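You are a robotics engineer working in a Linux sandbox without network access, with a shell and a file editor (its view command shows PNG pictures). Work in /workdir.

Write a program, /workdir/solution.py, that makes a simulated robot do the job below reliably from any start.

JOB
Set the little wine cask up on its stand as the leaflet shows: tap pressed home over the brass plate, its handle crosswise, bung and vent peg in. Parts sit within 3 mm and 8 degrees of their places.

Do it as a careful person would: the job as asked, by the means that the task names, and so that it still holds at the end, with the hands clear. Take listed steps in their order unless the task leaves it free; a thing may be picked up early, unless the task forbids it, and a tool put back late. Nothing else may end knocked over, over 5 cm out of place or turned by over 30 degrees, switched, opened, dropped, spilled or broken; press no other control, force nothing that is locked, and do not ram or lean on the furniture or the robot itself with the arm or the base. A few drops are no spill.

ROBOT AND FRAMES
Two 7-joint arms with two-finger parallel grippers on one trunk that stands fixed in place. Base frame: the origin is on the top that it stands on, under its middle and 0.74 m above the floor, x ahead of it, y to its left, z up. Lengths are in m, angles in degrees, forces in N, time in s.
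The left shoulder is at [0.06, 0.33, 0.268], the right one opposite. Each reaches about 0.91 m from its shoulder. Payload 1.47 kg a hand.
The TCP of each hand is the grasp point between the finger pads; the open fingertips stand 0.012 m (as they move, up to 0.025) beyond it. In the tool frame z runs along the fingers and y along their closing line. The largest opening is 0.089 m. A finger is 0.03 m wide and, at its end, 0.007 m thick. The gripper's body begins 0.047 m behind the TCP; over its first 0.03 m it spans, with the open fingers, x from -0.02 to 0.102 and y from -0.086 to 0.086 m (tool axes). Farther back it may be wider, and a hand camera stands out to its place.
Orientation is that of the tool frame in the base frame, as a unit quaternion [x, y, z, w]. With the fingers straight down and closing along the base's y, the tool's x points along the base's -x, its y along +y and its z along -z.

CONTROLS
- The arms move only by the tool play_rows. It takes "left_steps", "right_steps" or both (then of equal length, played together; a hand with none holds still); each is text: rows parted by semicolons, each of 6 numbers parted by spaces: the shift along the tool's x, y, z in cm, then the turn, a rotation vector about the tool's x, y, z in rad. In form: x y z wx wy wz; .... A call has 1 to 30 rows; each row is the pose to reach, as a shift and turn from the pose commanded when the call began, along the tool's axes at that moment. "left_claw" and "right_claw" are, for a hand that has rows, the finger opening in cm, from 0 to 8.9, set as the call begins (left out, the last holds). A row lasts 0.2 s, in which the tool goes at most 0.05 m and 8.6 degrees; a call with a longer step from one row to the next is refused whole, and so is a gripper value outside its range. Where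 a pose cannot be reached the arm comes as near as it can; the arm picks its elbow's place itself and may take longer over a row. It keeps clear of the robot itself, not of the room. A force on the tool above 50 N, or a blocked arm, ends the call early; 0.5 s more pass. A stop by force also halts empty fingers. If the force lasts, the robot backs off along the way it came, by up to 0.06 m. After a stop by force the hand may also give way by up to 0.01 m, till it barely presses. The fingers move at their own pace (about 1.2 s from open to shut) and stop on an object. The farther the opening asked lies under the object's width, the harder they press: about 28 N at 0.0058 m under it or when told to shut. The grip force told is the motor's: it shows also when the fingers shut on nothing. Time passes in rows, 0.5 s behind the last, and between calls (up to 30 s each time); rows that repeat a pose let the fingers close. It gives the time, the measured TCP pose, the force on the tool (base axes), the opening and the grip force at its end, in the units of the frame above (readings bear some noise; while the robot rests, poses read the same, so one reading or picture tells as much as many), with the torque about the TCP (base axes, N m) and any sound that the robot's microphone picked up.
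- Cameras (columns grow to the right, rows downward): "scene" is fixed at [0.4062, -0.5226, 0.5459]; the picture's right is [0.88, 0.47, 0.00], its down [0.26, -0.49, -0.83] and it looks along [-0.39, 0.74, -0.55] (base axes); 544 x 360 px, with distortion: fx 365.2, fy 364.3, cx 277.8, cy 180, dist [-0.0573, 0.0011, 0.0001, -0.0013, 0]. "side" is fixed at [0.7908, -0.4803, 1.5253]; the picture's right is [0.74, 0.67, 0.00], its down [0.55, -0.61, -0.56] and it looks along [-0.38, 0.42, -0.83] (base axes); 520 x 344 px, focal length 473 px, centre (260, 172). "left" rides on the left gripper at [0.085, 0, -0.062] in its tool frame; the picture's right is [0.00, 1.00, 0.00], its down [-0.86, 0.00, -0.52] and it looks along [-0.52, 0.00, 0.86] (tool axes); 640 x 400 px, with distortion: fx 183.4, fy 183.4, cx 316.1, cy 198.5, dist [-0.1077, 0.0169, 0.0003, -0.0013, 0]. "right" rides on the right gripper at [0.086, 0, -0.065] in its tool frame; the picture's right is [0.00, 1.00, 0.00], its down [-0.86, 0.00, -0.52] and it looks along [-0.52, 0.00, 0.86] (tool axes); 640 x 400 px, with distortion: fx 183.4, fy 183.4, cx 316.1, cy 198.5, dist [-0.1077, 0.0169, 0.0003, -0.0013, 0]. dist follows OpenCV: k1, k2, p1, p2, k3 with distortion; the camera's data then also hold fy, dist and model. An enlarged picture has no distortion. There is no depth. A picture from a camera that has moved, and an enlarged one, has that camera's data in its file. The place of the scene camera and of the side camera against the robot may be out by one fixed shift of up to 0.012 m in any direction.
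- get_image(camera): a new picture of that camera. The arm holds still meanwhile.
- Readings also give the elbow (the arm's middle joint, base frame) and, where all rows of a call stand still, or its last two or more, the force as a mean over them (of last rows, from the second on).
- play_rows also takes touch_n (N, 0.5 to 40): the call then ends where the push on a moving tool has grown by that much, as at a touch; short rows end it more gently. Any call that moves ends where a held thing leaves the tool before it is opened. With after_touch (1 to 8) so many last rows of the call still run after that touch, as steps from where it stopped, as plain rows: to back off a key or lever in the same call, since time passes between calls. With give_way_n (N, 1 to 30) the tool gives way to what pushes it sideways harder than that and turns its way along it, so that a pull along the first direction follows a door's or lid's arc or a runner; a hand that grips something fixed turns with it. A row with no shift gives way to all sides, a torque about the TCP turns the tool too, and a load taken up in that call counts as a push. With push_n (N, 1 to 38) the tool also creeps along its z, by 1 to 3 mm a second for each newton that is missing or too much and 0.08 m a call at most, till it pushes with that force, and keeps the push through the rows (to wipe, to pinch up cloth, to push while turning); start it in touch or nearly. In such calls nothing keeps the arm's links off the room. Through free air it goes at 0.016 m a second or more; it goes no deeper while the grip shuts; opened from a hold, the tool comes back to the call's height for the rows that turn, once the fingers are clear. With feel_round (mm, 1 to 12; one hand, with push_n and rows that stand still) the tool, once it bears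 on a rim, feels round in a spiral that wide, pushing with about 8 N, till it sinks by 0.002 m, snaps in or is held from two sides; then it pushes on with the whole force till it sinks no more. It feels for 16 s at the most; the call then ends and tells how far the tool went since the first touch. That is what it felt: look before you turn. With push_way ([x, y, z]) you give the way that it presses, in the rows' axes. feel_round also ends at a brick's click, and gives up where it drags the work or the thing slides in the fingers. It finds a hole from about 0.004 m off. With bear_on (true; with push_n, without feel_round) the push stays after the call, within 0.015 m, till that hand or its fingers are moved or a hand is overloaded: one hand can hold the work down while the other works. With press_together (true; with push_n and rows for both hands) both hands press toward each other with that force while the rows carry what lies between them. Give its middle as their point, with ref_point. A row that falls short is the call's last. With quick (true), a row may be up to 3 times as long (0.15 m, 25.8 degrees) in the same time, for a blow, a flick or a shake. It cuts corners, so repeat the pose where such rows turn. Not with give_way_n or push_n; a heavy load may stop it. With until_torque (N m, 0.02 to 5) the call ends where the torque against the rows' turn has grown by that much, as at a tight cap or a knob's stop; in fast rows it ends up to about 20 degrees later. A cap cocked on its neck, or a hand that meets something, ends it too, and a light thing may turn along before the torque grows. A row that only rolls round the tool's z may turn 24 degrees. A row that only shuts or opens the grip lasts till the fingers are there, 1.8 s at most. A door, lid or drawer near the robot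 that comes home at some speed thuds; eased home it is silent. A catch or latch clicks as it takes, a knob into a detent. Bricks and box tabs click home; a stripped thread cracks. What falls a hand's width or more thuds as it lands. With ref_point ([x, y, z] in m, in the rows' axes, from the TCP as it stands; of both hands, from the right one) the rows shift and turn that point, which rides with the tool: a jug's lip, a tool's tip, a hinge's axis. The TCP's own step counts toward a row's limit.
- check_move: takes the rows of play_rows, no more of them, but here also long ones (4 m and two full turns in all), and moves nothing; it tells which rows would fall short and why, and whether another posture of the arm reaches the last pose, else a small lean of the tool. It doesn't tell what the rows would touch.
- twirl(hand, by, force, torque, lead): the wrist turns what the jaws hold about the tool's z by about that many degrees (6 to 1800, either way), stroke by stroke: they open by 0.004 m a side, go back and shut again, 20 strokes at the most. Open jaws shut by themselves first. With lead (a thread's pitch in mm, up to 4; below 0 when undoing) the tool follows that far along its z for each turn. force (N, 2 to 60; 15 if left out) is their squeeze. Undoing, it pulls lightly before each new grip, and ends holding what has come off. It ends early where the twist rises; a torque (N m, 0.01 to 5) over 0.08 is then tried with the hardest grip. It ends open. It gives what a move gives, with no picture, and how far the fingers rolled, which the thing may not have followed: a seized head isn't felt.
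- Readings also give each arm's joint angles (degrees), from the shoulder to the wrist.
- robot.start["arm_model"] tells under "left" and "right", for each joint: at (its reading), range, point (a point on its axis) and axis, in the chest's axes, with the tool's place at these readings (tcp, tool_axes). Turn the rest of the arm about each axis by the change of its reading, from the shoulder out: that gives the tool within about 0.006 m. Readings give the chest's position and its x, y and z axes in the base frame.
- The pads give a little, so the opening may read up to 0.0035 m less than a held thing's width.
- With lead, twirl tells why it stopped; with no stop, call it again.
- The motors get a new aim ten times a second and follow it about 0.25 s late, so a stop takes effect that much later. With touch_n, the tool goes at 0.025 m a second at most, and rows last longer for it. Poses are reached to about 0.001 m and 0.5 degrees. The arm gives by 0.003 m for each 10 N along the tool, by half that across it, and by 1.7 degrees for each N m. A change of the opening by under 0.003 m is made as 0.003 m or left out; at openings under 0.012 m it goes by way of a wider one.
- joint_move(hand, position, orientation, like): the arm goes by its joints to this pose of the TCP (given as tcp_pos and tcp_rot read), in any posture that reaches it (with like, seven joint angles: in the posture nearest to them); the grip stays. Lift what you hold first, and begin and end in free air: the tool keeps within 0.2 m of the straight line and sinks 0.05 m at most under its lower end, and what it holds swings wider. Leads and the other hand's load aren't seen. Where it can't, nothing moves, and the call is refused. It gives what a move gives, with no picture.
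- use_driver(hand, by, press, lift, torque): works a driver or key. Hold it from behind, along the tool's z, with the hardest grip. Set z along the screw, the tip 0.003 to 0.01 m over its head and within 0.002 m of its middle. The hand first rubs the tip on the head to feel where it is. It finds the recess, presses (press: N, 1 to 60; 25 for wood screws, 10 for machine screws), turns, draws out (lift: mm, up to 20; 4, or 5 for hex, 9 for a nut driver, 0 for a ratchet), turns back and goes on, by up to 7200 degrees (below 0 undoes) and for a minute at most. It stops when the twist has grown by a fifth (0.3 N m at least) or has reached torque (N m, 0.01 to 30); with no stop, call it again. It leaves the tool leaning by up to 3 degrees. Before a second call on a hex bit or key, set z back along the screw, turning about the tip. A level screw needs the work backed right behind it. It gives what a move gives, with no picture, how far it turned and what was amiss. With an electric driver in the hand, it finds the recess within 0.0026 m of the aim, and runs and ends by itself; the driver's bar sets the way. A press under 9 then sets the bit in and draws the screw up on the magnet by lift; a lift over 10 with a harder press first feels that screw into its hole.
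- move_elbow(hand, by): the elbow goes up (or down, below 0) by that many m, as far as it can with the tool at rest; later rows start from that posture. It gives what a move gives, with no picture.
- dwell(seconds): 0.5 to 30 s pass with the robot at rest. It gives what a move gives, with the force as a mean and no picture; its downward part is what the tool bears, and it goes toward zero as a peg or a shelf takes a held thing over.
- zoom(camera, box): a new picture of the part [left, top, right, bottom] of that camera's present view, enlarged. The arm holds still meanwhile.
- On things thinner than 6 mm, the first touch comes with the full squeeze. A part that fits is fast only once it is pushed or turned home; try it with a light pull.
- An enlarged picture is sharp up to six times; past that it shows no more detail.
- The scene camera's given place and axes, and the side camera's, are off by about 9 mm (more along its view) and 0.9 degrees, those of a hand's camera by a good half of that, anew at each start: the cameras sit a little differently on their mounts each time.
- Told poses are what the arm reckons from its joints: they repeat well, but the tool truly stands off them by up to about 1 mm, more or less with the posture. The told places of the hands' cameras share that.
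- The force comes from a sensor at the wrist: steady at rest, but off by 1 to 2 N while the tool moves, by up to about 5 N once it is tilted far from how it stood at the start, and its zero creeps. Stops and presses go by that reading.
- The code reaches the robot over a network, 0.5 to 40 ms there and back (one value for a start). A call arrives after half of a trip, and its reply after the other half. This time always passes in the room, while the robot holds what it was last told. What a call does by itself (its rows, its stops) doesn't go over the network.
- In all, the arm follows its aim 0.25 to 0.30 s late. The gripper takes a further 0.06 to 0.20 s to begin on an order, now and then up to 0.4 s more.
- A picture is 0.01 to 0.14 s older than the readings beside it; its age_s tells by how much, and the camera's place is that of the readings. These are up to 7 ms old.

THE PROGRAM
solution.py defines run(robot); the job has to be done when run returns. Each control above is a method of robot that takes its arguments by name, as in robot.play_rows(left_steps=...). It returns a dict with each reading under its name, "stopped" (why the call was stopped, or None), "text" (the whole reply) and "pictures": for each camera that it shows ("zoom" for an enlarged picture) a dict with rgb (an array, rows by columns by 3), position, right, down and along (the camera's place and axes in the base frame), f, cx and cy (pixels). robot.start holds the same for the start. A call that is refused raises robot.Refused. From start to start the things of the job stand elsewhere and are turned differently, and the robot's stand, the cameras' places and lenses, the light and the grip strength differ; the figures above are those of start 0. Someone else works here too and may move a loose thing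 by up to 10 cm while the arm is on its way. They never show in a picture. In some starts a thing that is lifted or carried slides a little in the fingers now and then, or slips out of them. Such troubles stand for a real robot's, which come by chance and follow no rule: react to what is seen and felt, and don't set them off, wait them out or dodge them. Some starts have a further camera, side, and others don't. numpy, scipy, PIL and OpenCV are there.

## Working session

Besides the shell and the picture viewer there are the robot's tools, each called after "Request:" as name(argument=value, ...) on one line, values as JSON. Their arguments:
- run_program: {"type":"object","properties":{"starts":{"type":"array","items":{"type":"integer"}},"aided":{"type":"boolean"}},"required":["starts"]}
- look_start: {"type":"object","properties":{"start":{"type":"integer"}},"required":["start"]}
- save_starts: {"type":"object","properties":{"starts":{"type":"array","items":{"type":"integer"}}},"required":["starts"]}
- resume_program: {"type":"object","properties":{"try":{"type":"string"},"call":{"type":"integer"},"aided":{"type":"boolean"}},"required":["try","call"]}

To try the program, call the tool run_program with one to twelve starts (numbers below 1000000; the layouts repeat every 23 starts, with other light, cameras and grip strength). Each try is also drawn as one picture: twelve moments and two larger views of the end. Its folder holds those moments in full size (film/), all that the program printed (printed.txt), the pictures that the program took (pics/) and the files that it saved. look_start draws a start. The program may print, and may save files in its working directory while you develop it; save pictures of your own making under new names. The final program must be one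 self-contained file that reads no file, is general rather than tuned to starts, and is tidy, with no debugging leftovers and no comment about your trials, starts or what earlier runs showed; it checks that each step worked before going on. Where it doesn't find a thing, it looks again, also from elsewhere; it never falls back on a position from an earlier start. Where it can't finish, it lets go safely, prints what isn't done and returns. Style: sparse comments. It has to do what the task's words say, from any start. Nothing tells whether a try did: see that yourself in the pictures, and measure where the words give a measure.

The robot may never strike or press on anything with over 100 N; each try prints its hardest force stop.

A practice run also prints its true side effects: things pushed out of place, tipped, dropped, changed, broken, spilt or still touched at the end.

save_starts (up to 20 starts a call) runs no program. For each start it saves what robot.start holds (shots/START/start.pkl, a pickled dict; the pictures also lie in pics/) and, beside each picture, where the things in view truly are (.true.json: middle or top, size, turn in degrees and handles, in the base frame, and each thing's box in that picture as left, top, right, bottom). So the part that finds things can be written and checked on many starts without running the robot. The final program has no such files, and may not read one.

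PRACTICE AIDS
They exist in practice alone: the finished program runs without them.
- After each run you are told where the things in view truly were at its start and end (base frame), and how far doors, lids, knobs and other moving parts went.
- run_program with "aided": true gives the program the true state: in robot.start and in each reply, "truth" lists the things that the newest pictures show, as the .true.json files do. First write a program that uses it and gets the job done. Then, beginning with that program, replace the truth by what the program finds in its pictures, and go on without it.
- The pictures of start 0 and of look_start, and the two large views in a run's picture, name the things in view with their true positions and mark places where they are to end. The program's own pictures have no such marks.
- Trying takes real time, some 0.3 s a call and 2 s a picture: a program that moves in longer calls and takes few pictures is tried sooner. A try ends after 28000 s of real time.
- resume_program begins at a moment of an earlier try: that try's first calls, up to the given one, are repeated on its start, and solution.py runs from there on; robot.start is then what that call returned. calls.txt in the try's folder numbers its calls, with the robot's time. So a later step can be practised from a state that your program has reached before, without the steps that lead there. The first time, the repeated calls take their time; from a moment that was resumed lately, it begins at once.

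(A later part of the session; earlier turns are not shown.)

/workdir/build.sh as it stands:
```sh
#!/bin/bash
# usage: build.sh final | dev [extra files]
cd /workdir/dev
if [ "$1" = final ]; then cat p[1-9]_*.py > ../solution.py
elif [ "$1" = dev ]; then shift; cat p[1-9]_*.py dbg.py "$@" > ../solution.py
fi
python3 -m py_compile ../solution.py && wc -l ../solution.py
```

```bash
cd /workdir/dev; cat p3_vision.py p4_arm.py
```

```text
BINS = 8


def edge_maps(image):
    """For each edge direction, a map from 0 to 1 of how clearly a sharp edge runs through each pixel."""
    gx = cv2.Sobel(image, cv2.CV_32F, 1, 0, ksize=1)
    gy = cv2.Sobel(image, cv2.CV_32F, 0, 1, ksize=1)
    maps = []
    for a in np.arange(BINS) * np.pi / BINS:
        c, s = np.cos(a), np.sin(a)
        along, beside = np.zeros((2, 9, 9), np.float32)
        for t in range(-3, 4):
            along[round(4 + t * c), round(4 - t * s)] += 1 / 7
        for t in (-4, 4):
            beside[round(4 + t * s), round(4 + t * c)] = 0.4
        g = cv2.filter2D(cv2.addWeighted(gx, c, gy, s, 0), -1, along)
        g = np.sqrt(cv2.transform(g * g, np.ones((1, 3), np.float32)))
        maps.append(np.maximum(0, g - cv2.filter2D(g, -1, beside)))
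    maps = np.array(maps)
    maps *= maps >= 0.75 * maps.max(0)
    return maps / (maps + 5.0)


def edge_bin(normals):
    return np.round(np.arctan2(normals[:, 1], normals[:, 0]) * BINS / np.pi).astype(int) % BINS


class View:
    """A picture with its camera; mount is the correction of the camera's told pose."""

    def __init__(self, picture, mount, tool=None, opening=0.0):
        self.image = cv2.GaussianBlur(np.asarray(picture["rgb"], np.float32), (0, 0), 0.8)
        self.size = np.array(self.image.shape[1::-1])
        self.focal = np.array([picture["f"], picture.get("fy", picture["f"])])
        self.centre = np.array([picture["cx"], picture["cy"]]) - 0.5
        self.dist = np.array(picture.get("dist", np.zeros(5)), float)
        self.told = frame(picture["position"], [picture[k] for k in ("right", "down", "along")])
        self.mount, self.tool, self.opening = mount, tool, opening
        self.hand = [] if tool is None else [(make_gripper(opening), tool)]
        self._maps = None

    @property
    def pose(self):
        return self.told @ self.mount

    @property
    def maps(self):
        if self._maps is None:
            self._maps = edge_maps(self.image)
        return self._maps

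    def pixels(self, C):
        """Pixels of points given in the camera's frame; far off the picture where it can't see them."""
        xy = C[..., :2] / np.maximum(C[..., 2:], 1e-3)
        x, y = xy[..., 0], xy[..., 1]
        r = np.minimum(x * x + y * y, 7.0)
        k1, k2, p1, p2 = self.dist[:4]
        bent = xy * (1 + k1 * r + k2 * r * r)[..., None]
        bent += np.stack([2 * p1 * x * y + p2 * (r + 2 * x * x), p1 * (r + 2 * y * y) + 2 * p2 * x * y], -1)
        return np.where(C[..., 2:] > 0.01, np.clip(bent * self.focal + self.centre, -9999, 9999), -9999)

    def project(self, points):
        return self.pixels(apply(inv(self.pose), points))

    def inside(self, uv):
        return ((uv > 5) & (uv < self.size - 6)).all(-1)

    def sample(self, uv):
        uv = uv.astype(np.float32)
        return cv2.remap(self.image, uv[..., 0], uv[..., 1], cv2.INTER_LINEAR, borderMode=cv2.BORDER_REPLICATE)

    def sees(self, points, others=()):
        ok = self.inside(self.project(points))
        for shape, T in list(others) + self.hand:
            back = inv(T)
            ok[ok] = ~shape.hides(apply(back, self.pose[:3, 3]), apply(back, points[ok]), 0.3 * MM)
        return ok

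    def trace(self, shape, T, others=()):
        """The visible edge points of a part: pixels, edge normals, and pixel motion for twists of the part."""
        eye = apply(inv(T), self.pose[:3, 3])
        P, D = shape.edges(eye)
        ok = self.sees(apply(T, P), others)
        ok[ok] = ~shape.hides(eye, P[ok], -0.15 * MM)
        ok &= norm(np.cross(unit(P - eye), D), axis=1) > 0.2
        M = inv(self.pose) @ T
        P, D, R = P[ok], D[ok], M[:3, :3]
        C = apply(M, P)
        uv = self.pixels(C)
        rate = np.stack([(self.pixels(C + 1e-6 * e) - uv) / 1e-6 for e in (X, Y, Z)], -1)
        tangent = unit(np.einsum("nij,nj->ni", rate, D @ R.T))
        return uv, tangent[:, ::-1] * (-1, 1), np.concatenate([rate @ R, np.cross(P[:, None], rate @ R)], 2)

    def nearest_edges(self, uv, normals, reach):
        """Offset along each normal to the likeliest edge within about reach pixels, and its strength from 0 to 1."""
        steps = np.arange(-reach - 5, reach + 5.1, 0.5)
        lines = uv[:, None] + steps[:, None] * normals[:, None]
        tangents = (normals[:, ::-1] * (-1, 1))[:, None]
        profile = np.mean([self.sample(lines + t * tangents) for t in (-3, -1.5, 0, 1.5, 3)], 0)
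        slope = norm(profile[:, 4:] - profile[:, :-4], axis=2)
        sharp = np.maximum(0, slope[:, 7:-7] - 0.8 * np.minimum(slope[:, :-14], slope[:, 14:]))
        slope, steps = slope[:, 6:-6], steps[9:-9]
        peak = (slope[:, 1:-1] >= slope[:, :-2]) & (slope[:, 1:-1] >= slope[:, 2:])
        strength = peak * sharp / (sharp + 5.0)
        i, k = np.arange(len(uv)), (strength * np.exp(-0.5 * (steps / reach) ** 2)).argmax(1)
        a, b, c = slope[i, k], slope[i, k + 1], slope[i, k + 2]
        return steps[k] + 0.25 * np.clip((a - c) / np.minimum(a - 2 * b + c, -1e-6), -1, 1), strength[i, k]


def scan(views, shape, T, sigma, others):
    """The best match on a grid over the pose's three least certain freedoms."""
    traces = [(view, *view.trace(shape, T, others)) for view in views]
    traces = [t for t in traces if len(t[1])]
    if not traces:
        return T
    motion = np.sqrt(np.mean(np.concatenate([t[3] for t in traces]) ** 2, (0, 1)) * 2) * sigma
    free = [k for k in np.argsort(-motion)[:3] if motion[k] > 0.8]
    if not free:
        return T
    step = max(1.5, (np.prod(5 * motion[free]) / 12000) ** (1 / len(free)))
    axes = [np.arange(-n, n + 1) * step / m for m in motion[free] for n in [int(2.5 * m / step + 0.5)]]
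    grid = np.stack(np.meshgrid(*axes), -1).reshape(-1, len(free))
    score, count = np.zeros(len(grid)), 0
    for view, uv, normals, rate in traces:
        some = slice(None, None, 1 + len(uv) // 350)
        width = 2 * int(step / 2 + 0.3) + 1
        maps = np.array([cv2.blur(cv2.dilate(m, np.ones((width, width))), (3, 3)) for m in view.maps])
        moved = uv[some] + np.tensordot(grid * sigma[free], rate[some][:, :, free], (1, 2))
        at = np.clip(moved + 0.5, 0, view.size - 1).astype(np.int32)
        score += maps[edge_bin(normals[some]), at[..., 1], at[..., 0]].sum(1)
        count += at.shape[1]
    v = np.zeros(6)
    v[free] = grid[np.argmax(score / count - 0.004 * (grid ** 2).sum(1))] * sigma[free]
    return T @ twist(v)


def refine(views, shape, T, prior, sigma, others, reaches=(5, 4, 3, 2, 2)):
    """Robust least squares on the offsets of the edges."""
    for reach in reaches:
        rows = [np.zeros((0, 8))]
        for view in views:
            uv, normals, rate = view.trace(shape, T, others)
            if len(uv):
                rows.append(np.column_stack([*view.nearest_edges(uv, normals, reach),
                                             np.einsum("ni,nij->nj", normals, rate) * sigma]))
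        rows = np.vstack(rows)
        offset, strength, J = rows[:, 0], rows[:, 1], rows[:, 2:]
        sofar = np.divide(untwist(inv(prior) @ T), sigma, out=np.zeros(6), where=sigma > 0)
        v = np.zeros(6)
        for width in (1.0, 0.6, 0.4, 0.4):
            w = 0.5 * strength ** 2 / (1 + ((offset - J @ v) / (width * reach)) ** 2) ** 2
            v = np.linalg.solve(J.T @ (J * w[:, None]) + np.eye(6), J.T @ (w * offset) - sofar)
        T = T @ twist(v * sigma)
    return T


def match(views, shape, T, others=()):
    """From 0 to 1: how well the part's visible edges lie on edges in the pictures, also those that run crosswise."""
    hits, weights = [np.zeros(0)], [np.zeros((0, 2))]
    for view in views:
        uv, normals, rate = view.trace(shape, T, others)
        if len(uv):
            offset, strength = view.nearest_edges(uv, normals, 2)
            hits.append(np.minimum(1, strength / 0.6) * np.exp(-0.5 * (offset / 1.2) ** 2))
            weights.append(unit(np.einsum("ni,nij->nj", normals, rate[:, :, :3]))[:, :2] ** 2)
    hits, weights = np.concatenate(hits), np.concatenate(weights)
    overall = hits.sum() / max(len(hits), 30)
    return (overall + min((hits @ weights + 2 * overall) / (weights.sum(0) + 2))) / 2


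def fit(views, shape, T, sigma, others=()):
    """Pose of a part near T, and its match."""
    found = refine(views, shape, scan(views, shape, T, sigma, others), T, sigma, others)
    return found, match(views, shape, found, others)


def candidates(view, shape, rest, centre, radius, period, count=4):
    """Likely poses of a part that stands on the bench as rest tells, from plan views at its edges' heights."""
    cell = 1.25 * MM
    P, D = shape.edges(apply(inv(rest), Z))
    ok = ~shape.hides(apply(inv(rest), Z), P, -0.15 * MM)
    P, D = apply(rest, P[ok]), D[ok] @ rest[:3, :3].T
    ok = abs(D[:, 2]) < 0.6
    some = slice(None, None, 1 + ok.sum() // 160)
    P, D = P[ok][some], D[ok][some]
    heights, level = np.unique(np.round((P[:, 2] - P[:, 2].max()) / 0.006) * 0.006 + P[:, 2].max(), return_inverse=True)
    margin, half = int(norm(P[:, :2], axis=1).max() / cell) + 2, int(radius / cell)
    ticks = np.arange(-half - margin, half + margin + 1) * cell
    xy = np.stack(np.meshgrid(centre[0] + ticks, centre[1] + ticks), -1)
    maps = []
    for z in heights:
        uv = view.project(np.dstack([xy, np.full(xy.shape[:2], z)]))
        found = edge_maps(view.sample(uv)) * view.inside(uv)
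        near = np.array([cv2.blur(cv2.dilate(m, np.ones((3, 3))), (3, 3)) for m in found])
        maps.append(near - 0.7 * np.array([cv2.blur(m, (15, 15)) for m in near]))
    best = np.full((half + 1, half + 1), -9.0)
    yaws = np.zeros_like(best)
    for yaw in np.arange(0, period, min(15, 250 / margin)):
        R = turn(Z, yaw)[:2, :2]
        score = np.zeros_like(best, np.float32)
        cells = np.round(P[:, :2] @ R.T / cell).astype(int) + margin
        for (i, j), k, b in zip(cells, level, edge_bin((D[:, :2] @ R.T)[:, ::-1] * (-1, 1))):
            score += maps[k][b, j:j + 2 * half + 1:2, i:i + 2 * half + 1:2]
        yaws[score > best] = yaw
        best = np.maximum(best, score)
    poses = []
    for _ in range(count):
        j, i = np.unravel_index(best.argmax(), best.shape)
        poses.append(flat(centre[0] + (2 * i - half) * cell, centre[1] + (2 * j - half) * cell, 0, yaws[j, i]) @ rest)
        best[max(0, j - 4):j + 5, max(0, i - 4):i + 5] = -9
    return poses


def camera_mount(sightings, shape):
    """Mount correction that reconciles (view, fitted pose) pairs of one part on the bench; the part's pose, the misfit."""
    marks = shape.points[::8]
    seen = [apply(inv(view.pose) @ T, marks) for view, T in sightings]
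    first = sightings[0][1]

    def part(v):
        return flat(first[0, 3] + v[6], first[1, 3] + v[7], 0, bearing(first) + np.degrees(v[8]))

    def misfit(v):
        rows = []
        for (view, _), C in zip(sightings, seen):
            D = apply(inv(view.told @ twist(v[:6])) @ part(v), marks)
            rows.append((unit(D) - unit(C)) * norm(C, axis=1, keepdims=True) / MM)
        return np.r_[np.concatenate(rows).ravel(), v[:6] / spread(5, 5, 10, 0.5, 0.5, 0.5)]
    best = least_squares(misfit, np.zeros(9), x_scale=0.01)
    return twist(best.x[:6]), part(best.x), np.sqrt(3 * np.mean(best.fun[:-6] ** 2)) * MM


POSTURES = {"right": (40, 0, 40, 130, 0, 58, 40), "left": (45, -25, -60, 155, 160, -38, -80)}
POSTURE_WEIGHTS = np.array([0.3, 0.3, 0.5, 0.1, 1, 0.1, 0]) * 0.02


class Arm:
    """One arm with its gripper and hand camera."""

    def __init__(self, robot, side, readings):
        self.robot, self.side, self.readings = robot, side, readings
        model, chest = readings["arm_model"][side], np.array(readings["chest position"])
        self.zero, self.limits = np.array(model["at"]), np.array(model["range"]).T
        self.joints = list(zip(chest + model["point"], unit(np.array(model["axis"]))))
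        self.home = frame(chest + model["tcp"], model["tool_axes"])
        self.mount = np.eye(4)
        self.lens = View(readings["pictures"][side], self.mount)
        self.rig = inv(self.pose) @ self.lens.told
        self.aim = self.pose

    def read(self, name):
        return np.array(self.readings[f"{self.side}_{name}"], float)

    @property
    def pose(self):
        return frame(self.read("tcp_pos"), Rotation.from_quat(self.read("tcp_rot")).as_matrix().T)

    @property
    def opening(self):
        return float(self.read("opening"))

    def call(self, control, **args):
        reply = getattr(self.robot, control)(**args)
        self.readings.update(reply)
        return reply

    def forward(self, angles):
        T = np.eye(4)
        for (point, axis), angle in zip(self.joints, angles - self.zero):
            T = T @ shift(*point) @ turn(axis, angle) @ shift(*-point)
        return T @ self.home

    def posture(self, T):
        """Joint angles for a tool pose, close to this arm's working posture."""
        usual = np.array(POSTURES[self.side], float)

        def misfit(q, margin):
            v = untwist(inv(T) @ self.forward(q))
            room = np.minimum(q - self.limits[0], self.limits[1] - q)
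            return np.r_[3000 * v[:3], 1000 * v[3:], POSTURE_WEIGHTS * (q - usual), 0.2 * np.maximum(0, margin - room)]
        q = usual.copy()
        q[6] += bearing(inv(self.forward(usual)) @ T)
        for margin in (np.r_[[6] * 6, -720], 6):
            q = least_squares(misfit, q, args=(margin,), x_scale=30, max_nfev=60).x
            q[6] = wrap(q[6])
        return q

    def reaches(self, T):
        q = self.posture(T)
        return max(apart(T, self.forward(q))) < 0.01 and min(np.minimum(q - self.limits[0], self.limits[1] - q)) > 2

    def travel(self, T, splits=2):
        """Through free air by the joints, in legs that stay near the straight line."""
        goal, half = self.posture(T), (self.pose[:3, 3] + T[:3, 3]) / 2
        midway = self.forward((self.read("joint angles") + goal) / 2)
        off = midway[:3, 3] - half
        if splits and (norm(off) > 0.04 or off[2] < -0.01) and abs(goal[4] - self.read("joint angles")[4]) < 90:
            self.travel(shift(*-off) @ midway, splits - 1)
            return self.travel(T, splits - 1)
        self.call("joint_move", hand=self.side, position=T[:3, 3].tolist(), like=goal.tolist(),
                  orientation=Rotation.from_matrix(T[:3, :3]).as_quat().tolist())
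        self.aim = T

    def rows(self, poses):
        rows = [untwist(inv(self.aim) @ T) * (100, 100, 100, 1, 1, 1) for T in poses]
        return {f"{self.side}_steps": ";".join(" ".join(f"{v:.5f}" for v in row) for row in rows)}

    def play(self, poses, opening=None, **options):
        """Runs through tool poses, one a row; tells whether the call was stopped."""
        options.update(self.rows(poses))
        if opening is not None:
            options[f"{self.side}_claw"] = 100 * opening
        stopped = bool(self.call("play_rows", **options)["stopped"])
        distance, angle = apart(poses[-1], self.pose)
        astray = (distance > 1.3 * MM or angle > 0.8) and norm(self.read("ft_force")) < 3
        self.aim = self.pose if stopped or astray or "push_n" in options else poses[-1]
        return stopped

    def move(self, T, step=0.02, **options):
        """In a straight line, about step a row."""
        v = untwist(inv(self.aim) @ T)
        n = int(np.clip(np.ceil(max(norm(v[:3]) / step, np.degrees(norm(v[3:])) / 6)), 1, 30))
        return self.play([self.aim @ twist(v * k / n) for k in range(1, n + 1)], **options)

    def grip(self, opening):
        self.play([self.aim] * 2, opening)

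    def look(self):
        return View(self.call("get_image", camera=self.side)["pictures"][self.side], self.mount, self.pose, self.opening)

    def close_up(self, points, margin=0.006):
        """An enlarged picture of these points."""
        C = apply(inv(self.pose @ self.rig @ self.mount), points)
        size, uv = self.lens.size, np.clip(self.lens.pixels(C[C[:, 2] > 0.02]), 0, self.lens.size)
        if not len(uv):
            return self.look()
        half = (uv.max(0) - uv.min(0)) / 2 + margin * self.lens.focal / np.median(C[:, 2])
        half = size * np.clip(max(half / size), 1 / 12, 0.5)
        middle = np.clip((uv.max(0) + uv.min(0)) / 2, half, size - half)
        box = np.clip(np.r_[middle - half, middle + half], 0, np.r_[size, size]).tolist()
        return View(self.call("zoom", camera=self.side, box=box)["pictures"]["zoom"], self.mount, self.pose, self.opening)
```

```bash
cd /workdir/dev; cat p5_job.py dbg.py res.py e4.py build.sh
```

```text
ON_BENCH = spread(2, 2, 0.4, 0.2, 0.2, 2)
IN_HAND = spread(1.5, 1.5, 1.5, 1.5, 1.5, 1.5)
PARK = {"left": hanging((0.3, 0.6, 0.25), 90), "right": hanging((0.33, -0.15, 0.25), 0)}


def raised(T, height):
    return shift(0, 0, height) @ T


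class Part:
    def __init__(self, shape, period=360):
        self.shape, self.period, self.pose = shape, period, None


class Job:
    def __init__(self, robot):
        readings = dict(robot.start)
        self.left, self.right = Arm(robot, "left", readings), Arm(robot, "right", readings)
        self.base, self.rack, self.rail = Part(BASE), Part(RACK, 180), Part(RAIL, 180)
        self.saddles = [Part(SADDLE, 180), Part(SADDLE, 180)]
        self.cask, self.tray = Part(CASK, 180), Part(TRAY, 180)
        self.tap, self.handle, self.bung, self.peg = Part(TAP), Part(HANDLE, 180), Part(BUNG), Part(PEG)
        self.parts = [self.base, self.rack, self.rail, *self.saddles, self.cask, self.tray,
                      self.tap, self.handle, self.bung, self.peg]

    def others(self, part):
        return [(p.shape, p.pose) for p in self.parts if p is not part and p.pose is not None]

    def measure(self, arm, part, sigma, least=0.6):
        """Refits a part in a close-up; False where it doesn't show as expected."""
        view = arm.close_up(apply(part.pose, part.shape.corners), 0.004 + 2 * max(sigma[:3]))
        T, quality = fit([view], part.shape, part.pose, sigma, self.others(part))
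        if quality >= least:
            part.pose = T
        return quality >= least

    def find(self, view, part, centre, radius, rest=np.eye(4), sigma=ON_BENCH):
        found = [fit([view], part.shape, T, sigma, self.others(part))
                 for T in candidates(view, part.shape, rest, centre, radius, part.period)]
        part.pose = max(found, key=lambda f: f[1])[0]

    def calibrate(self, arm, yaws):
        sightings = []
        for yaw, z in zip(yaws, (0.12, 0.19, 0.12, 0.16)):
            arm.travel(hanging((*self.base.pose[:2, 3], z), yaw) @ shift(-0.055, 0, 0))
            view = arm.close_up(apply(self.base.pose, BASE.points), 0.015)
            sightings.append((view, fit([view], BASE, self.base.pose, spread(8, 8, 8, 0.5, 0.5, 1))[0]))
        arm.mount[:], self.base.pose, misfit = camera_mount(sightings, BASE)
        print(arm.side, tw(arm.mount), fmt(self.base.pose), misfit)

    def survey(self):
        self.left.travel(PARK["left"])
        self.right.travel(hanging((0.16, 0, 0.22), 0))
        wide = self.right.look()
        self.find(wide, self.base, (0.18, 0.05), 0.25, sigma=spread(3, 3, 8, 0.5, 0.5, 2))
        self.calibrate(self.right, (-60, 20, 100, 180))
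        self.find(wide, self.rack, (0.18, -0.05), 0.25)
        self.rack.pose = flat(*self.rack.pose[:2, 3], 0, wrap(bearing(self.rack.pose) + 90, 180) - 90)
        for saddle, side in zip(self.saddles, (1, -1)):
            saddle.pose = self.rack.pose @ shift(0, side * 0.035, 0)
        self.find(wide, self.rail, (0.18, -0.05), 0.25)

    def pick(self, arm, part, grasp, width, spare, hover, lift):
        arm.travel(raised(part.pose @ grasp, hover))
        arm.grip(width + spare)
        self.measure(arm, part, ON_BENCH)
        arm.move(raised(part.pose @ grasp, hover / 2))
        arm.move(part.pose @ grasp, 0.005, touch_n=5)
        arm.grip(0)
        hold = inv(arm.pose) @ part.pose
        arm.move(raised(arm.aim, 0.025), 0.003)
        arm.move(raised(arm.aim, lift - 0.025))
        return hold

    def held(self, arm, part, hold, sigma=IN_HAND):
        part.pose = arm.pose @ hold
        self.measure(arm, part, sigma)
        print('held', tw(inv(hold) @ inv(arm.pose) @ part.pose))
        return inv(arm.pose) @ part.pose

    def lower(self, arm, goal, depth, force):
        arm.move(raised(goal, depth + 0.003))
        arm.move(raised(goal, -0.003), 0.0015, touch_n=3)
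        print('lowered', tw(inv(goal) @ arm.pose), arm.read('ft_force'))
        if arm.pose[2, 3] - goal[2, 3] > 0.004:
            arm.play([arm.aim] * 5, push_n=force, feel_round=2, push_way=(inv(arm.aim)[:3, :3] @ -Z).tolist())
            print('felt', tw(inv(goal) @ arm.pose), arm.read('ft_force'), arm.readings['text'][-300:])
        arm.play([arm.aim] * 6, push_n=force, push_way=(inv(arm.aim)[:3, :3] @ -Z).tolist())
        print('pushed', tw(inv(goal) @ arm.pose), arm.read('ft_force'))

    def set_saddle(self, saddle, slot):
        arm = self.right
        hold = self.pick(arm, saddle, hanging((0, 0, 0.042), 0, -12), 0.012, 0.02, 0.07, 0.095)
        seat = flat(slot * MM, 0, 0.005, -90)
        arm.travel(raised(self.base.pose @ seat @ inv(hold), 0.09))
        hold = self.held(arm, saddle, hold)
        self.measure(arm, self.base, ON_BENCH)
        self.lower(arm, self.base.pose @ seat @ inv(hold), 0.015, 12)
        self.held(arm, saddle, hold)
        arm.grip(0.035)
        arm.move(raised(arm.aim, 0.09))
        self.measure(arm, saddle, IN_HAND)
        self.measure(arm, self.base, ON_BENCH)
        print('seated', tw(inv(self.base.pose @ seat) @ saddle.pose))

    def set_rail(self):
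        arm, rail = self.right, self.rail
        rail.pose = flat(*rail.pose[:2, 3], 0, wrap(bearing(rail.pose) - 90, 180) + 90)
        hold = self.pick(arm, rail, hanging((0, 0, 0.029), 0, 8), 0.012, 0.014, 0.1, 0.1)
        seat = shift(-0.025, 0, 0.027)
        arm.travel(raised(self.base.pose @ seat @ inv(hold), 0.07))
        hold = self.held(arm, rail, hold)
        self.measure(arm, self.base, ON_BENCH)
        self.lower(arm, self.base.pose @ seat @ inv(hold), 0.03, 12)
        self.held(arm, rail, hold)
        arm.grip(0.03)
        arm.move(raised(arm.aim, 0.09))
        self.measure(arm, rail, IN_HAND)
        self.measure(arm, self.base, ON_BENCH)
        print('seated', tw(inv(self.base.pose @ seat) @ rail.pose))

    def set_cask(self):
        arm, cask = self.right, self.cask
        arm.travel(hanging((0.13, 0.13, 0.24), 0))
        arm.grip(0.08)
        self.find(arm.look(), cask, (0.06, 0.13), 0.15, shift(0, 0, 0.058))
        cask.pose = flat(*cask.pose[:3, 3], wrap(bearing(cask.pose) - 90, 180) + 90)
        self.measure(arm, cask, spread(2, 2, 1, 3, 1, 2))
        hold = self.pick(arm, cask, hanging((0, 0, 0.077), -90), 0.054, 0.024, 0.06, 0.09)
        seat = shift(-0.025, 0, 0.1045)
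        arm.travel(raised(self.base.pose @ seat @ inv(hold), 0.04))
        hold = self.held(arm, cask, hold)
        self.measure(arm, self.base, ON_BENCH)
        self.lower(arm, self.base.pose @ seat @ inv(hold), 0.004, 12)
        self.held(arm, cask, hold)
        arm.grip(0.075)
        arm.move(raised(arm.aim, 0.06))
        self.measure(arm, cask, IN_HAND)
        self.measure(arm, self.base, ON_BENCH)
        print('seated', tw(inv(self.base.pose @ seat) @ cask.pose))

    def find_tray(self):
        arm, tray = self.left, self.tray
        arm.travel(hanging((0.24, 0.43, 0.16), 60))
        self.find(arm.look(), tray, (0.2, 0.45), 0.2)
        tray.pose = flat(*tray.pose[:2, 3], 0, wrap(bearing(tray.pose) - 90, 180) + 90)
        self.measure(arm, tray, ON_BENCH)
        self.tap.pose = tray.pose @ shift(-0.08, 0, 0.0305) @ turn(Y, 2)
        for part, x in ((self.handle, -0.025), (self.bung, 0.03), (self.peg, 0.08)):
            part.pose = tray.pose @ shift(x, 0, 0.018)

    def squeeze(self, step):
        """Moves both hands toward each other along the cask; tells the force and what was heard."""
        axis = self.cask.pose[:3, 0]
        drift = np.clip((self.right.pose - self.braced)[:3, 3] @ axis, -MM, MM)
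        goals = shift(*(-(step + drift) * axis)) @ self.left.aim, shift(*((step - drift) * axis)) @ self.right.aim
        reply = self.left.call("play_rows", **self.left.rows([goals[0]] * 2), **self.right.rows([goals[1]] * 2))
        self.left.aim, self.right.aim = goals
        print('  squeeze', self.left.read("ft_force"), self.right.read("ft_force"), '%.1f' % (drift * 1000), reply.get("heard"))
        return self.left.read("ft_force") @ axis, reply.get("heard", "")

    def set_tap(self):
        arm, tap, cask, right = self.left, self.tap, self.cask, self.right
        arm.travel(cask.pose @ hanging((0.125, 0, 0.05), -10, 10))
        head = Part(HEAD)
        head.pose = cask.pose
        view = arm.close_up(apply(head.pose, HEAD.points))
        head.pose, m = fit([view], HEAD, head.pose, spread(1.5, 1.5, 1, 1, .2, .2))
        arm.travel(raised(arm.aim, 0.03))
        brace = cask.pose @ hanging((-0.070, 0, -0.020), 180, 10) @ shift(0.015, 0, -fingertip(0.065))
        axis = cask.pose[:3, 0]
        right.travel(raised(shift(*(-0.02 * axis)) @ brace, 0.1))
        right.grip(0.065)
        right.move(shift(*(-0.02 * axis)) @ brace, 0.01, touch_n=5)
        right.move(shift(*(-0.0007 * axis)) @ brace, 0.005)
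        self.braced = brace
        hold = self.pick(arm, tap, hanging((0, 0, -0.008), -10, 12) @ shift(0.005, 0, -0.025), 0.018, 0.012, 0.05, 0.1)
        seat = head.pose @ shift(0.096, 0, -0.02)
        arm.travel(raised(seat @ shift(0.02, 0, 0) @ inv(hold), 0.05))
        hold = self.held(arm, tap, hold, spread(1.5, .3, 1.5, .3, 2, 2))
        arm.move(seat @ shift(0.017, 0, 0) @ inv(hold), 0.01)
        arm.move(seat @ shift(-0.003, 0, 0) @ inv(hold), 0.001, touch_n=4)
        print('tap in', tw(inv(seat) @ arm.pose @ hold), arm.read('ft_force'))
        tap.pose = arm.pose @ hold
        arm.grip(0.026)
        push = tap.pose @ hanging((0.009, 0, -0.002), -10, 10) @ shift(0.015, 0, -fingertip(0))
        arm.move(shift(*(0.005 * axis)) @ push, 0.005)
        self.measure(arm, tap, IN_HAND)
        print('tap loose', tw(inv(seat) @ tap.pose))
        arm.grip(0)
        arm.move(shift(*(-0.003 * axis)) @ push, 0.001, touch_n=3)
        self.braced = right.pose
        for _ in range(20):
            force, heard = self.squeeze(1.5 * MM)
            if heard or force > 44:
                break
        while force > 3:
            force, _ = self.squeeze(-min(4, max(1, force / 2.5)) * MM)
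        arm.move(shift(*(0.012 * axis)) @ arm.aim, 0.004)
        right.move(shift(*(-0.012 * axis)) @ right.aim, 0.004)
        right.move(raised(right.aim, 0.09))
        arm.move(raised(arm.aim, 0.05))
        arm.grip(0.06)
        self.measure(arm, tap, IN_HAND)
        print('tap home', tw(inv(seat) @ tap.pose))

    def plug(self, part, grasp, width, seat, depth, top):
        arm = self.left
        arm.travel(raised(arm.aim, max(0, 0.2 - arm.aim[2, 3])))
        hold = self.pick(arm, part, grasp, width, 0.012, 0.07, 0.17)
        arm.travel(raised(seat @ inv(hold), depth + 0.03))
        hold = self.held(arm, part, hold, spread(1, .3, 2, .3, 1.5, 1))
        goal = seat @ inv(hold)
        arm.move(raised(goal, depth + 0.003))
        arm.move(raised(goal, -0.003), 0.0015, touch_n=3)
        print('lowered', tw(inv(goal) @ arm.pose), arm.read('ft_force'), arm.readings.get('heard'))
        part.pose = arm.pose @ hold
        arm.grip(width + 0.008)
        arm.move(part.pose @ hanging((0, 0, top + 0.006 + fingertip(0)), 0))
        self.measure(arm, part, IN_HAND)
        print('loose', tw(inv(seat) @ part.pose))
        arm.grip(0)
        arm.move(raised(arm.aim, -0.012), 0.0015, touch_n=3)
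        for k in range(16):
            arm.readings.pop('heard', None)
            arm.play([raised(arm.aim, -0.001)] * 2)
            print('  press', '%.1f' % (arm.pose[2, 3] * 1000), arm.read('ft_force'), arm.readings.get('heard'))
            if arm.readings.get('heard') or arm.read('ft_force')[2] > 42:
                break
        arm.move(raised(arm.pose, 0.003), 0.003)
        arm.move(raised(arm.aim, 0.04))
        arm.grip(0.06)
        self.measure(arm, part, IN_HAND)
        print('home', tw(inv(seat) @ part.pose))

    def set_handle(self):
        right = self.right
        right.grip(0)
        lean = self.cask.pose @ hanging((-0.052, 0, 0.0477), 180, 10) @ shift(0, 0, -fingertip(0))
        right.move(raised(lean, 0.01))
        right.move(raised(lean, -0.005), 0.0015, touch_n=3)
        right.play([right.aim] * 8, push_n=22, push_way=(inv(right.aim)[:3, :3] @ -Z).tolist(), bear_on=True)
        self.plug(self.handle, hanging((0, 0, 0.006 + fingertip(0.03)), 0), 0.03, self.tap.pose @ shift(0, 0, 0.012), 0.016, 0.02)
        right.move(raised(right.pose, 0.005), 0.002)
        right.move(raised(right.aim, 0.06))
        right.travel(PARK["right"])

    def set_bung(self):
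        self.left.move(raised(self.left.aim, 0.04))
        self.left.travel(self.cask.pose @ hanging((-0.03, 0, 0.14), 0))
        self.measure(self.left, self.cask, IN_HAND)
        self.plug(self.bung, hanging((0, 0, 0.002 + fingertip(0.026)), 0), 0.026, self.cask.pose @ shift(0, 0, 0.052), 0.013, 0.012)

    def set_peg(self):
        self.plug(self.peg, hanging((0, 0, 0.002 + fingertip(0.013)), 0), 0.013, self.bung.pose @ shift(0, 0, 0.012), 0.015, 0.017)


# ---------------- development hooks (not part of the final program) ----------------
import pickle, base64, time as _time
np.set_printoptions(precision=2, suppress=True, linewidth=200)
_n = [0]
def fmt(T): return '(%.1f %.1f %.1f | yaw %.2f tilt %.2f)' % (*(T[:3, 3] * 1000), bearing(T), tilt(T))
def tw(T):
    v = untwist(T); return '[%.2f %.2f %.2f | %.2f %.2f %.2f]' % (*(v[:3] * 1000), *np.degrees(v[3:]))
def log(*a):
    with open('log.txt', 'a') as f: print(*a, file=f)
_call = Arm.call
def _logged(self, control, **args):
    try:
        r = _call(self, control, **args)
    except Exception as e:
        log('   REFUSED', self.side, control, str(e)[:300]); raise
    _n[0] += 1
    if control in ('zoom', 'get_image'): return r
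    o = {k: v for k, v in args.items() if not k.endswith('steps') and k not in ('hand', 'like', 'orientation', 'position')}
    log('   #%d t=%.1f' % (_n[0], r['time']), self.side[0], control[:5], o, fmt(self.pose), 'F', self.read('ft_force'), 'M', self.read('wrist_torque'),
        'op %.1f/%.0fN' % (self.opening * 1000, self.read('grip_force')), r.get('stopped') or '',
        self.read('joint angles').round(0) if control == 'joint_move' else '')
    for k in ('short', 'sound', 'heard', 'click', 'thud', 'felt', 'slid'):
        if k in r['text']:
            i = r['text'].index(k); log('      text:', r['text'][max(0, i - 100):i + 160].replace('\n', ' / ')); break
    return r
Arm.call = _logged
_view = View.__init__
def _keep(self, picture, *a, **k):
    _view(self, picture, *a, **k); self.picture = picture; self.n = _n[0]
View.__init__ = _keep
_fit = fit
_k = [0]
def fit(views, shape, T, sigma, others=()):
    found, m = _fit(views, shape, T, sigma, others)
    _k[0] += 1
    log('  fit%03d' % _k[0], shape.name, 'views', [v.n for v in views], fmt(found), 'm %.2f' % m, 'moved', tw(inv(T) @ found))
    for j, v in enumerate(views[-2:]):
        im = np.ascontiguousarray(np.asarray(v.picture['rgb'])[:, :, ::-1]).copy()
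        uv, n = v.trace(shape, found, others)[:2]
        if len(uv):
            o, st = v.nearest_edges(uv, n, 2)
            for u, a, b in zip(uv, o, st):
                cv2.circle(im, tuple(int(round(c * 16)) for c in u), 16, (0, 255, 0) if abs(a) < 1.2 and b > .3 else (255, 0, 255), -1, cv2.LINE_AA, 4)
        cv2.putText(im, '%d %s %.2f' % (_k[0], shape.name, m), (5, 392), 0, .6, (0, 255, 255), 2)
        cv2.imwrite('fit%03d_%d.jpg' % (_k[0], j), im, [1, 88])
    with open('fits.pkl', 'ab') as f:
        pickle.dump((_k[0], [(v.n, v.mount.copy(), v.tool, v.opening) for v in views], shape.name, T, sigma, [(s.name, P) for s, P in others], found, m), f)
    return found, m


def resume(robot, start, statefile):
    st = pickle.load(open(f'/workdir/shots/{start}/start.pkl', 'rb'))
    now = dict(robot.start)
    class R: pass
    r = R(); r.start = st
    job = Job(r)
    for a in (job.left, job.right):
        a.robot = robot; a.readings.update({k: v for k, v in now.items() if k != 'pictures'}); a.aim = a.pose
    mL, mR, poses = pickle.load(open(statefile, 'rb'))
    job.left.mount[:], job.right.mount[:] = mL, mR
    for p, T in zip(job.parts, poses): p.pose = T
    return job




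def run(robot):
    job = resume(robot, 6, '/workdir/runs/011_start6/state.pkl')
    for f in (job.find_tray, job.set_tap, job.set_handle, job.set_bung, job.set_peg):
        print('==', f.__name__)
        f()
        pickle.dump((job.left.mount, job.right.mount, [p.pose for p in job.parts]), open('state%d.pkl' % _n[0], 'wb'))
    job.left.travel(PARK['left'])cat: build.sh: No such file or directory
```

```bash
cd /workdir; cat build.sh sl.sh mont.py; cat dev/lib.py; ls runs/016_start6 runs/016_start6/pics; cat runs/016_start6/printed.txt | head -150
```

```text
#!/bin/bash
# usage: build.sh final | dev [extra files]
cd /workdir/dev
if [ "$1" = final ]; then cat p[1-9]_*.py > ../solution.py
elif [ "$1" = dev ]; then shift; cat p[1-9]_*.py dbg.py "$@" > ../solution.py
fi
python3 -m py_compile ../solution.py && wc -l ../solution.py
#!/bin/bash
# short log
sed -E "s/(right|left)_claw/claw/; s/'push_way': \[[^]]*\]//; s/stopped in row ([0-9]+) \([a-z]+ hand\): the force on the tool changed.*/TOUCH \1/; s/([0-9]\.[0-9]{2})[0-9]{6,}/\1/g; s/play_ \{\}/play/; s/ +/ /g" "$@" | cut -c1-230
import sys,numpy as np
from PIL import Image
def mont(ims,cols,scale=1.0,out='m.png'):
    ims=[Image.open(i).convert('RGB') if isinstance(i,str) else (Image.fromarray(i) if isinstance(i,np.ndarray) else i) for i in ims]
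    ims=[i.resize((int(i.width*scale),int(i.height*scale)),Image.LANCZOS) for i in ims]
    w=max(i.width for i in ims);h=max(i.height for i in ims)
    M=Image.new('RGB',(w*cols,h*((len(ims)+cols-1)//cols)))
    for k,i in enumerate(ims): M.paste(i,(k%cols*w,k//cols*h))
    M.save(out)
if __name__=='__main__':
    mont(sys.argv[4:],int(sys.argv[2]),float(sys.argv[3]),sys.argv[1])
import sys,json,glob,os,time
sys.path.insert(0,'/workdir')
from mont import mont
for _f in ('p1_geo','p2_shapes','p3_vision','p4_arm'): exec(compile(open(f'/workdir/dev/{_f}.py').read(),_f,'exec'))
np.set_printoptions(precision=4,suppress=True,linewidth=150)
def load(f):
    d=json.load(open(f[:-4]+'.json')); d['rgb']=cv2.imread(f)[:,:,::-1].copy(); return d
CAM={'left':(0.085,-0.062),'right':(0.086,-0.065)}
def vw(f,mount,opening=None,hand='right'):
    v=View(load(f),mount); v.rgb=load(f)['rgb']
    if opening is not None:
        C=shift(CAM[hand][0],0,CAM[hand][1]); C[:3,:3]=np.array([[0,1,0],[-.857,0,-.515],[-.515,0,.857]]).T
        v.tool=v.told@inv(C); v.hand=[(make_gripper(opening),v.tool)]
    return v
def draw(v,items,others=(),sc=1):
    im=cv2.resize(v.rgb,None,fx=sc,fy=sc,interpolation=cv2.INTER_CUBIC)
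    for s,T in items:
        uv,n=v.trace(s,T,others)[:2]
        if not len(uv): continue
        o,st=v.nearest_edges(uv,n,2)
        for u,a,b in zip(uv,o,st):
            cv2.circle(im,tuple(int(round(((c+0.5)*sc-0.5)*16)) for c in u),16,(0,255,0) if abs(a)<1.2 and b>.3 else (255,0,255),-1,cv2.LINE_AA,4)
    return im
def fmt(T): return '(%.1f %.1f %.1f | yaw %.2f tilt %.2f)'%(*(T[:3,3]*1000),bearing(T),tilt(T))
def fitdims(make,g0,views,T,sigma,others=(),gs=1.0,reaches=(8,6,4,3,2,2,2)):
    g=np.array(g0,float); g0=g.copy(); T0=T
    for reach in reaches:
        s=make(g); rows=[]
        alts=[make(g+np.eye(len(g))[k]*1e-3) for k in range(len(g))]
        for v in views:
            eye=apply(inv(T),v.pose[:3,3]); P,D=s.edges(eye)
            uv,n,part=v.trace(s,T,others)
            if not len(uv): continue
            alluv=v.project(apply(T,P)); idx=[np.argmin(norm(alluv-u,axis=1)) for u in uv]
            Jg=[]
            for a in alts:
                Q=a.edges(eye)[0]
                Jg.append(((v.project(apply(T,Q[idx]))-uv)*n).sum(1)/1e-3*gs if len(Q)==len(P) else np.zeros(len(uv)))
            rows.append(np.column_stack([*v.nearest_edges(uv,n,reach),np.einsum('ni,nij->nj',n,part)*sigma,np.array(Jg).T]))
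        rows=np.vstack(rows); o,st,J=rows[:,0],rows[:,1],rows[:,2:]; x=np.zeros(J.shape[1])
        so=np.r_[np.divide(untwist(inv(T0)@T),sigma,out=np.zeros(6),where=sigma>0),(g-g0)/gs]
        for wd in (1,.6,.4,.4):
            w=st**2/(1+((o-J@x)/(wd*reach))**2)**2
            x=np.linalg.solve(J.T@(J*w[:,None])+np.eye(len(x)),J.T@(w*o)-so)
        T=T@twist(x[:6]*sigma); g=g+x[6:]*gs
    return g,T
runs/016_start6:
calls.txt
film
film.png
fit001_0.jpg
fit002_0.jpg
fit003_0.jpg
fit004_0.jpg
fit005_0.jpg
fit006_0.jpg
fit007_0.jpg
fit008_0.jpg
fit009_0.jpg
fit010_0.jpg
fit011_0.jpg
fit012_0.jpg
fit013_0.jpg
fit014_0.jpg
fit015_0.jpg
fit016_0.jpg
fit017_0.jpg
fit018_0.jpg
fit019_0.jpg
fit020_0.jpg
fit021_0.jpg
fit022_0.jpg
fit023_0.jpg
fits.pkl
log.txt
pics
printed.txt
solution.py
state132.pkl
state173.pkl
state3.pkl
state44.pkl
state89.pkl

runs/016_start6/pics:
133_left.json
133_left.png
134_zoom.json
134_zoom.png
136_zoom.json
136_zoom.png
146_zoom.json
146_zoom.png
154_zoom.json
154_zoom.png
160_zoom.json
160_zoom.png
181_zoom.json
181_zoom.png
190_zoom.json
190_zoom.png
197_zoom.json
197_zoom.png
203_zoom.json
203_zoom.png
226_zoom.json
226_zoom.png
233_zoom.json
233_zoom.png
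238_zoom.json
238_zoom.png
247_zoom.json
247_zoom.png
253_zoom.json
253_zoom.png
276_zoom.json
276_zoom.png
282_zoom.json
282_zoom.png
291_zoom.json
291_zoom.png
296_zoom.json
296_zoom.png
320_zoom.json
320_zoom.png
== find_tray
== set_tap
held [0.87 0.43 0.16 | 0.03 -0.19 0.78]
tap in [2.48 0.29 0.21 | -0.24 -0.05 0.03] [ 0.3  1.7 -0.1]
tap loose [2.48 0.29 0.21 | -0.24 -0.05 0.03]
  squeeze [-0.2  4.   0.6] [-0.2 -3.1  1.6] 0.0 None
  squeeze [-0.2  8.5  1.3] [-0.4 -7.1  3.4] 0.2 None
  squeeze [-0.1 10.6  1.6] [ 0.8 -9.3  4.1] 0.3 None
  squeeze [ 0.3 14.1  2. ] [  1.  -12.8   5.5] 0.3 None
  squeeze [-0.1 18.9  2.3] [  1.3 -16.3   5.4] 0.3 None
  squeeze [ 0.1 22.   2.3] [  1.  -19.3   6.4] 0.1 None
  squeeze [-0.1 24.   2.4] [  1.2 -22.4   7.6] 0.1 None
  squeeze [-0.9 25.5 10.3] [  0.5 -24.6   5.1] 0.2 snap
  squeeze [-1.1 15.2  4.7] [  0.6 -17.    3.4] -0.4 None
  squeeze [-0.9  6.9  3.1] [ 0.1 -8.7  1.9] -0.9 None
  squeeze [-1.2  2.1  0.4] [-0.7 -2.4 -0.3] 0.2 None
tap home [0.84 -0.76 1.56 | 1.15 -0.28 -0.60]
== set_handle
held [-0.00 -0.00 0.00 | 0.00 0.00 0.00]
lowered [-0.44 -0.33 -18.35 | -0.07 -0.11 0.11] [-0.1 -0.1  0.2] snap
loose [-0.50 0.31 18.35 | -0.07 0.11 -0.11]
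  press 159.5 [-0.1  0.5  2.6] None
  press 159.0 [-0.4  0.6  4.5] None
  press 158.7 [-0.4  0.7  5. ] None
  press 158.2 [-0.9  0.7  6.9] None
  press 158.0 [-0.9  0.8  7.8] None
  press 157.1 [-1.2  0.9  9.6] None
  press 156.8 [-1.5  1.1 13.5] None
  press 156.7 [-1.4  1.  13.4] None
  press 156.6 [-0.9  1.3 16.1] None
  press 156.6 [-1.3  1.6 19. ] None
  press 156.8 [-1.8  1.9 21.8] None
  press 156.7 [-3.1  1.8 24.5] None
  press 156.5 [-3.   1.9 27.3] None
  press 156.4 [-2.6  2.4 29.9] None
  press 156.4 [-2.2  2.7 32.6] None
  press 156.3 [-2.6  2.8 35.2] None
home [-0.64 -0.58 18.67 | 0.17 -2.41 0.17]
== set_bung
held [-0.42 0.12 0.15 | 0.08 -0.01 0.00]
lowered [0.13 0.10 -10.84 | -0.02 -0.17 0.05] [ 0.1 -0.3 -1.1] None
loose [0.49 0.20 10.86 | 0.10 0.09 -0.05]
  press 201.6 [ 0.2 -0.4  1. ] None
  press 201.5 [0.  0.  2.9] None
  press 201.1 [0.  0.4 4.6] None
  press 200.7 [0.6 0.  7.4] None
  press 200.1 [0.  1.  6.9] None
  press 199.2 [0.2 1.4 7. ] None
  press 198.9 [ 0.6  0.8 10.5] None
  press 198.9 [ 0.5  0.8 10.6] None
  press 197.9 [-0.5 -0.1 11.1] None
  press 196.7 [ 0.4  0.4 11.5] None
  press 196.7 [-0.7  0.1 13.6] None
  press 195.3 [ 0.   0.6 14.3] None
  press 194.9 [-0.8 -0.3 14.2] None
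  press 193.7 [ 0.   0.5 14.7] None
  press 193.0 [-0.7 -0.1 14.3] None
  press 191.9 [-0.9  0.1 15.6] None
home [0.49 0.20 10.86 | 0.10 0.09 -0.05]
== set_peg
held [0.39 0.15 0.94 | -0.01 -0.53 0.00]
lowered [-0.45 -0.05 2.84 | -0.03 0.29 -0.08] [ 0.4 -1.  -0.1] None
loose [-0.35 0.03 -2.84 | -0.03 -0.29 0.08]
  press 210.1 [ 0.4 -0.2  0.3] None
  press 209.0 [ 0.1 -0.2  0.5] None
  press 208.8 [-0.1 -0.5  2.9] None
  press 208.7 [-0.3  0.6  6.2] None
  press 208.6 [-0.3  1.3  8.9] None
  press 208.6 [-0.3  1.1  8.8] None
  press 208.5 [-0.4  2.  11.5] None
  press 208.5 [ 0.2  1.4 14.1] None
  press 208.4 [ 0.2  1.9 16.8] None
  press 208.3 [ 0.   2.6 19.5] None
  press 208.3 [-1.1  2.2 21.9] None
  press 208.2 [-0.4  3.7 24.9] None
  press 208.1 [-1.8  3.3 27.6] None
  press 208.1 [-1.1  4.7 30.5] None
  press 208.0 [-1.2  3.1 32.7] None
  press 208.0 [-1.7  3.8 35.6] None
home [-0.35 0.03 -2.84 | -0.03 -0.29 0.08]
```

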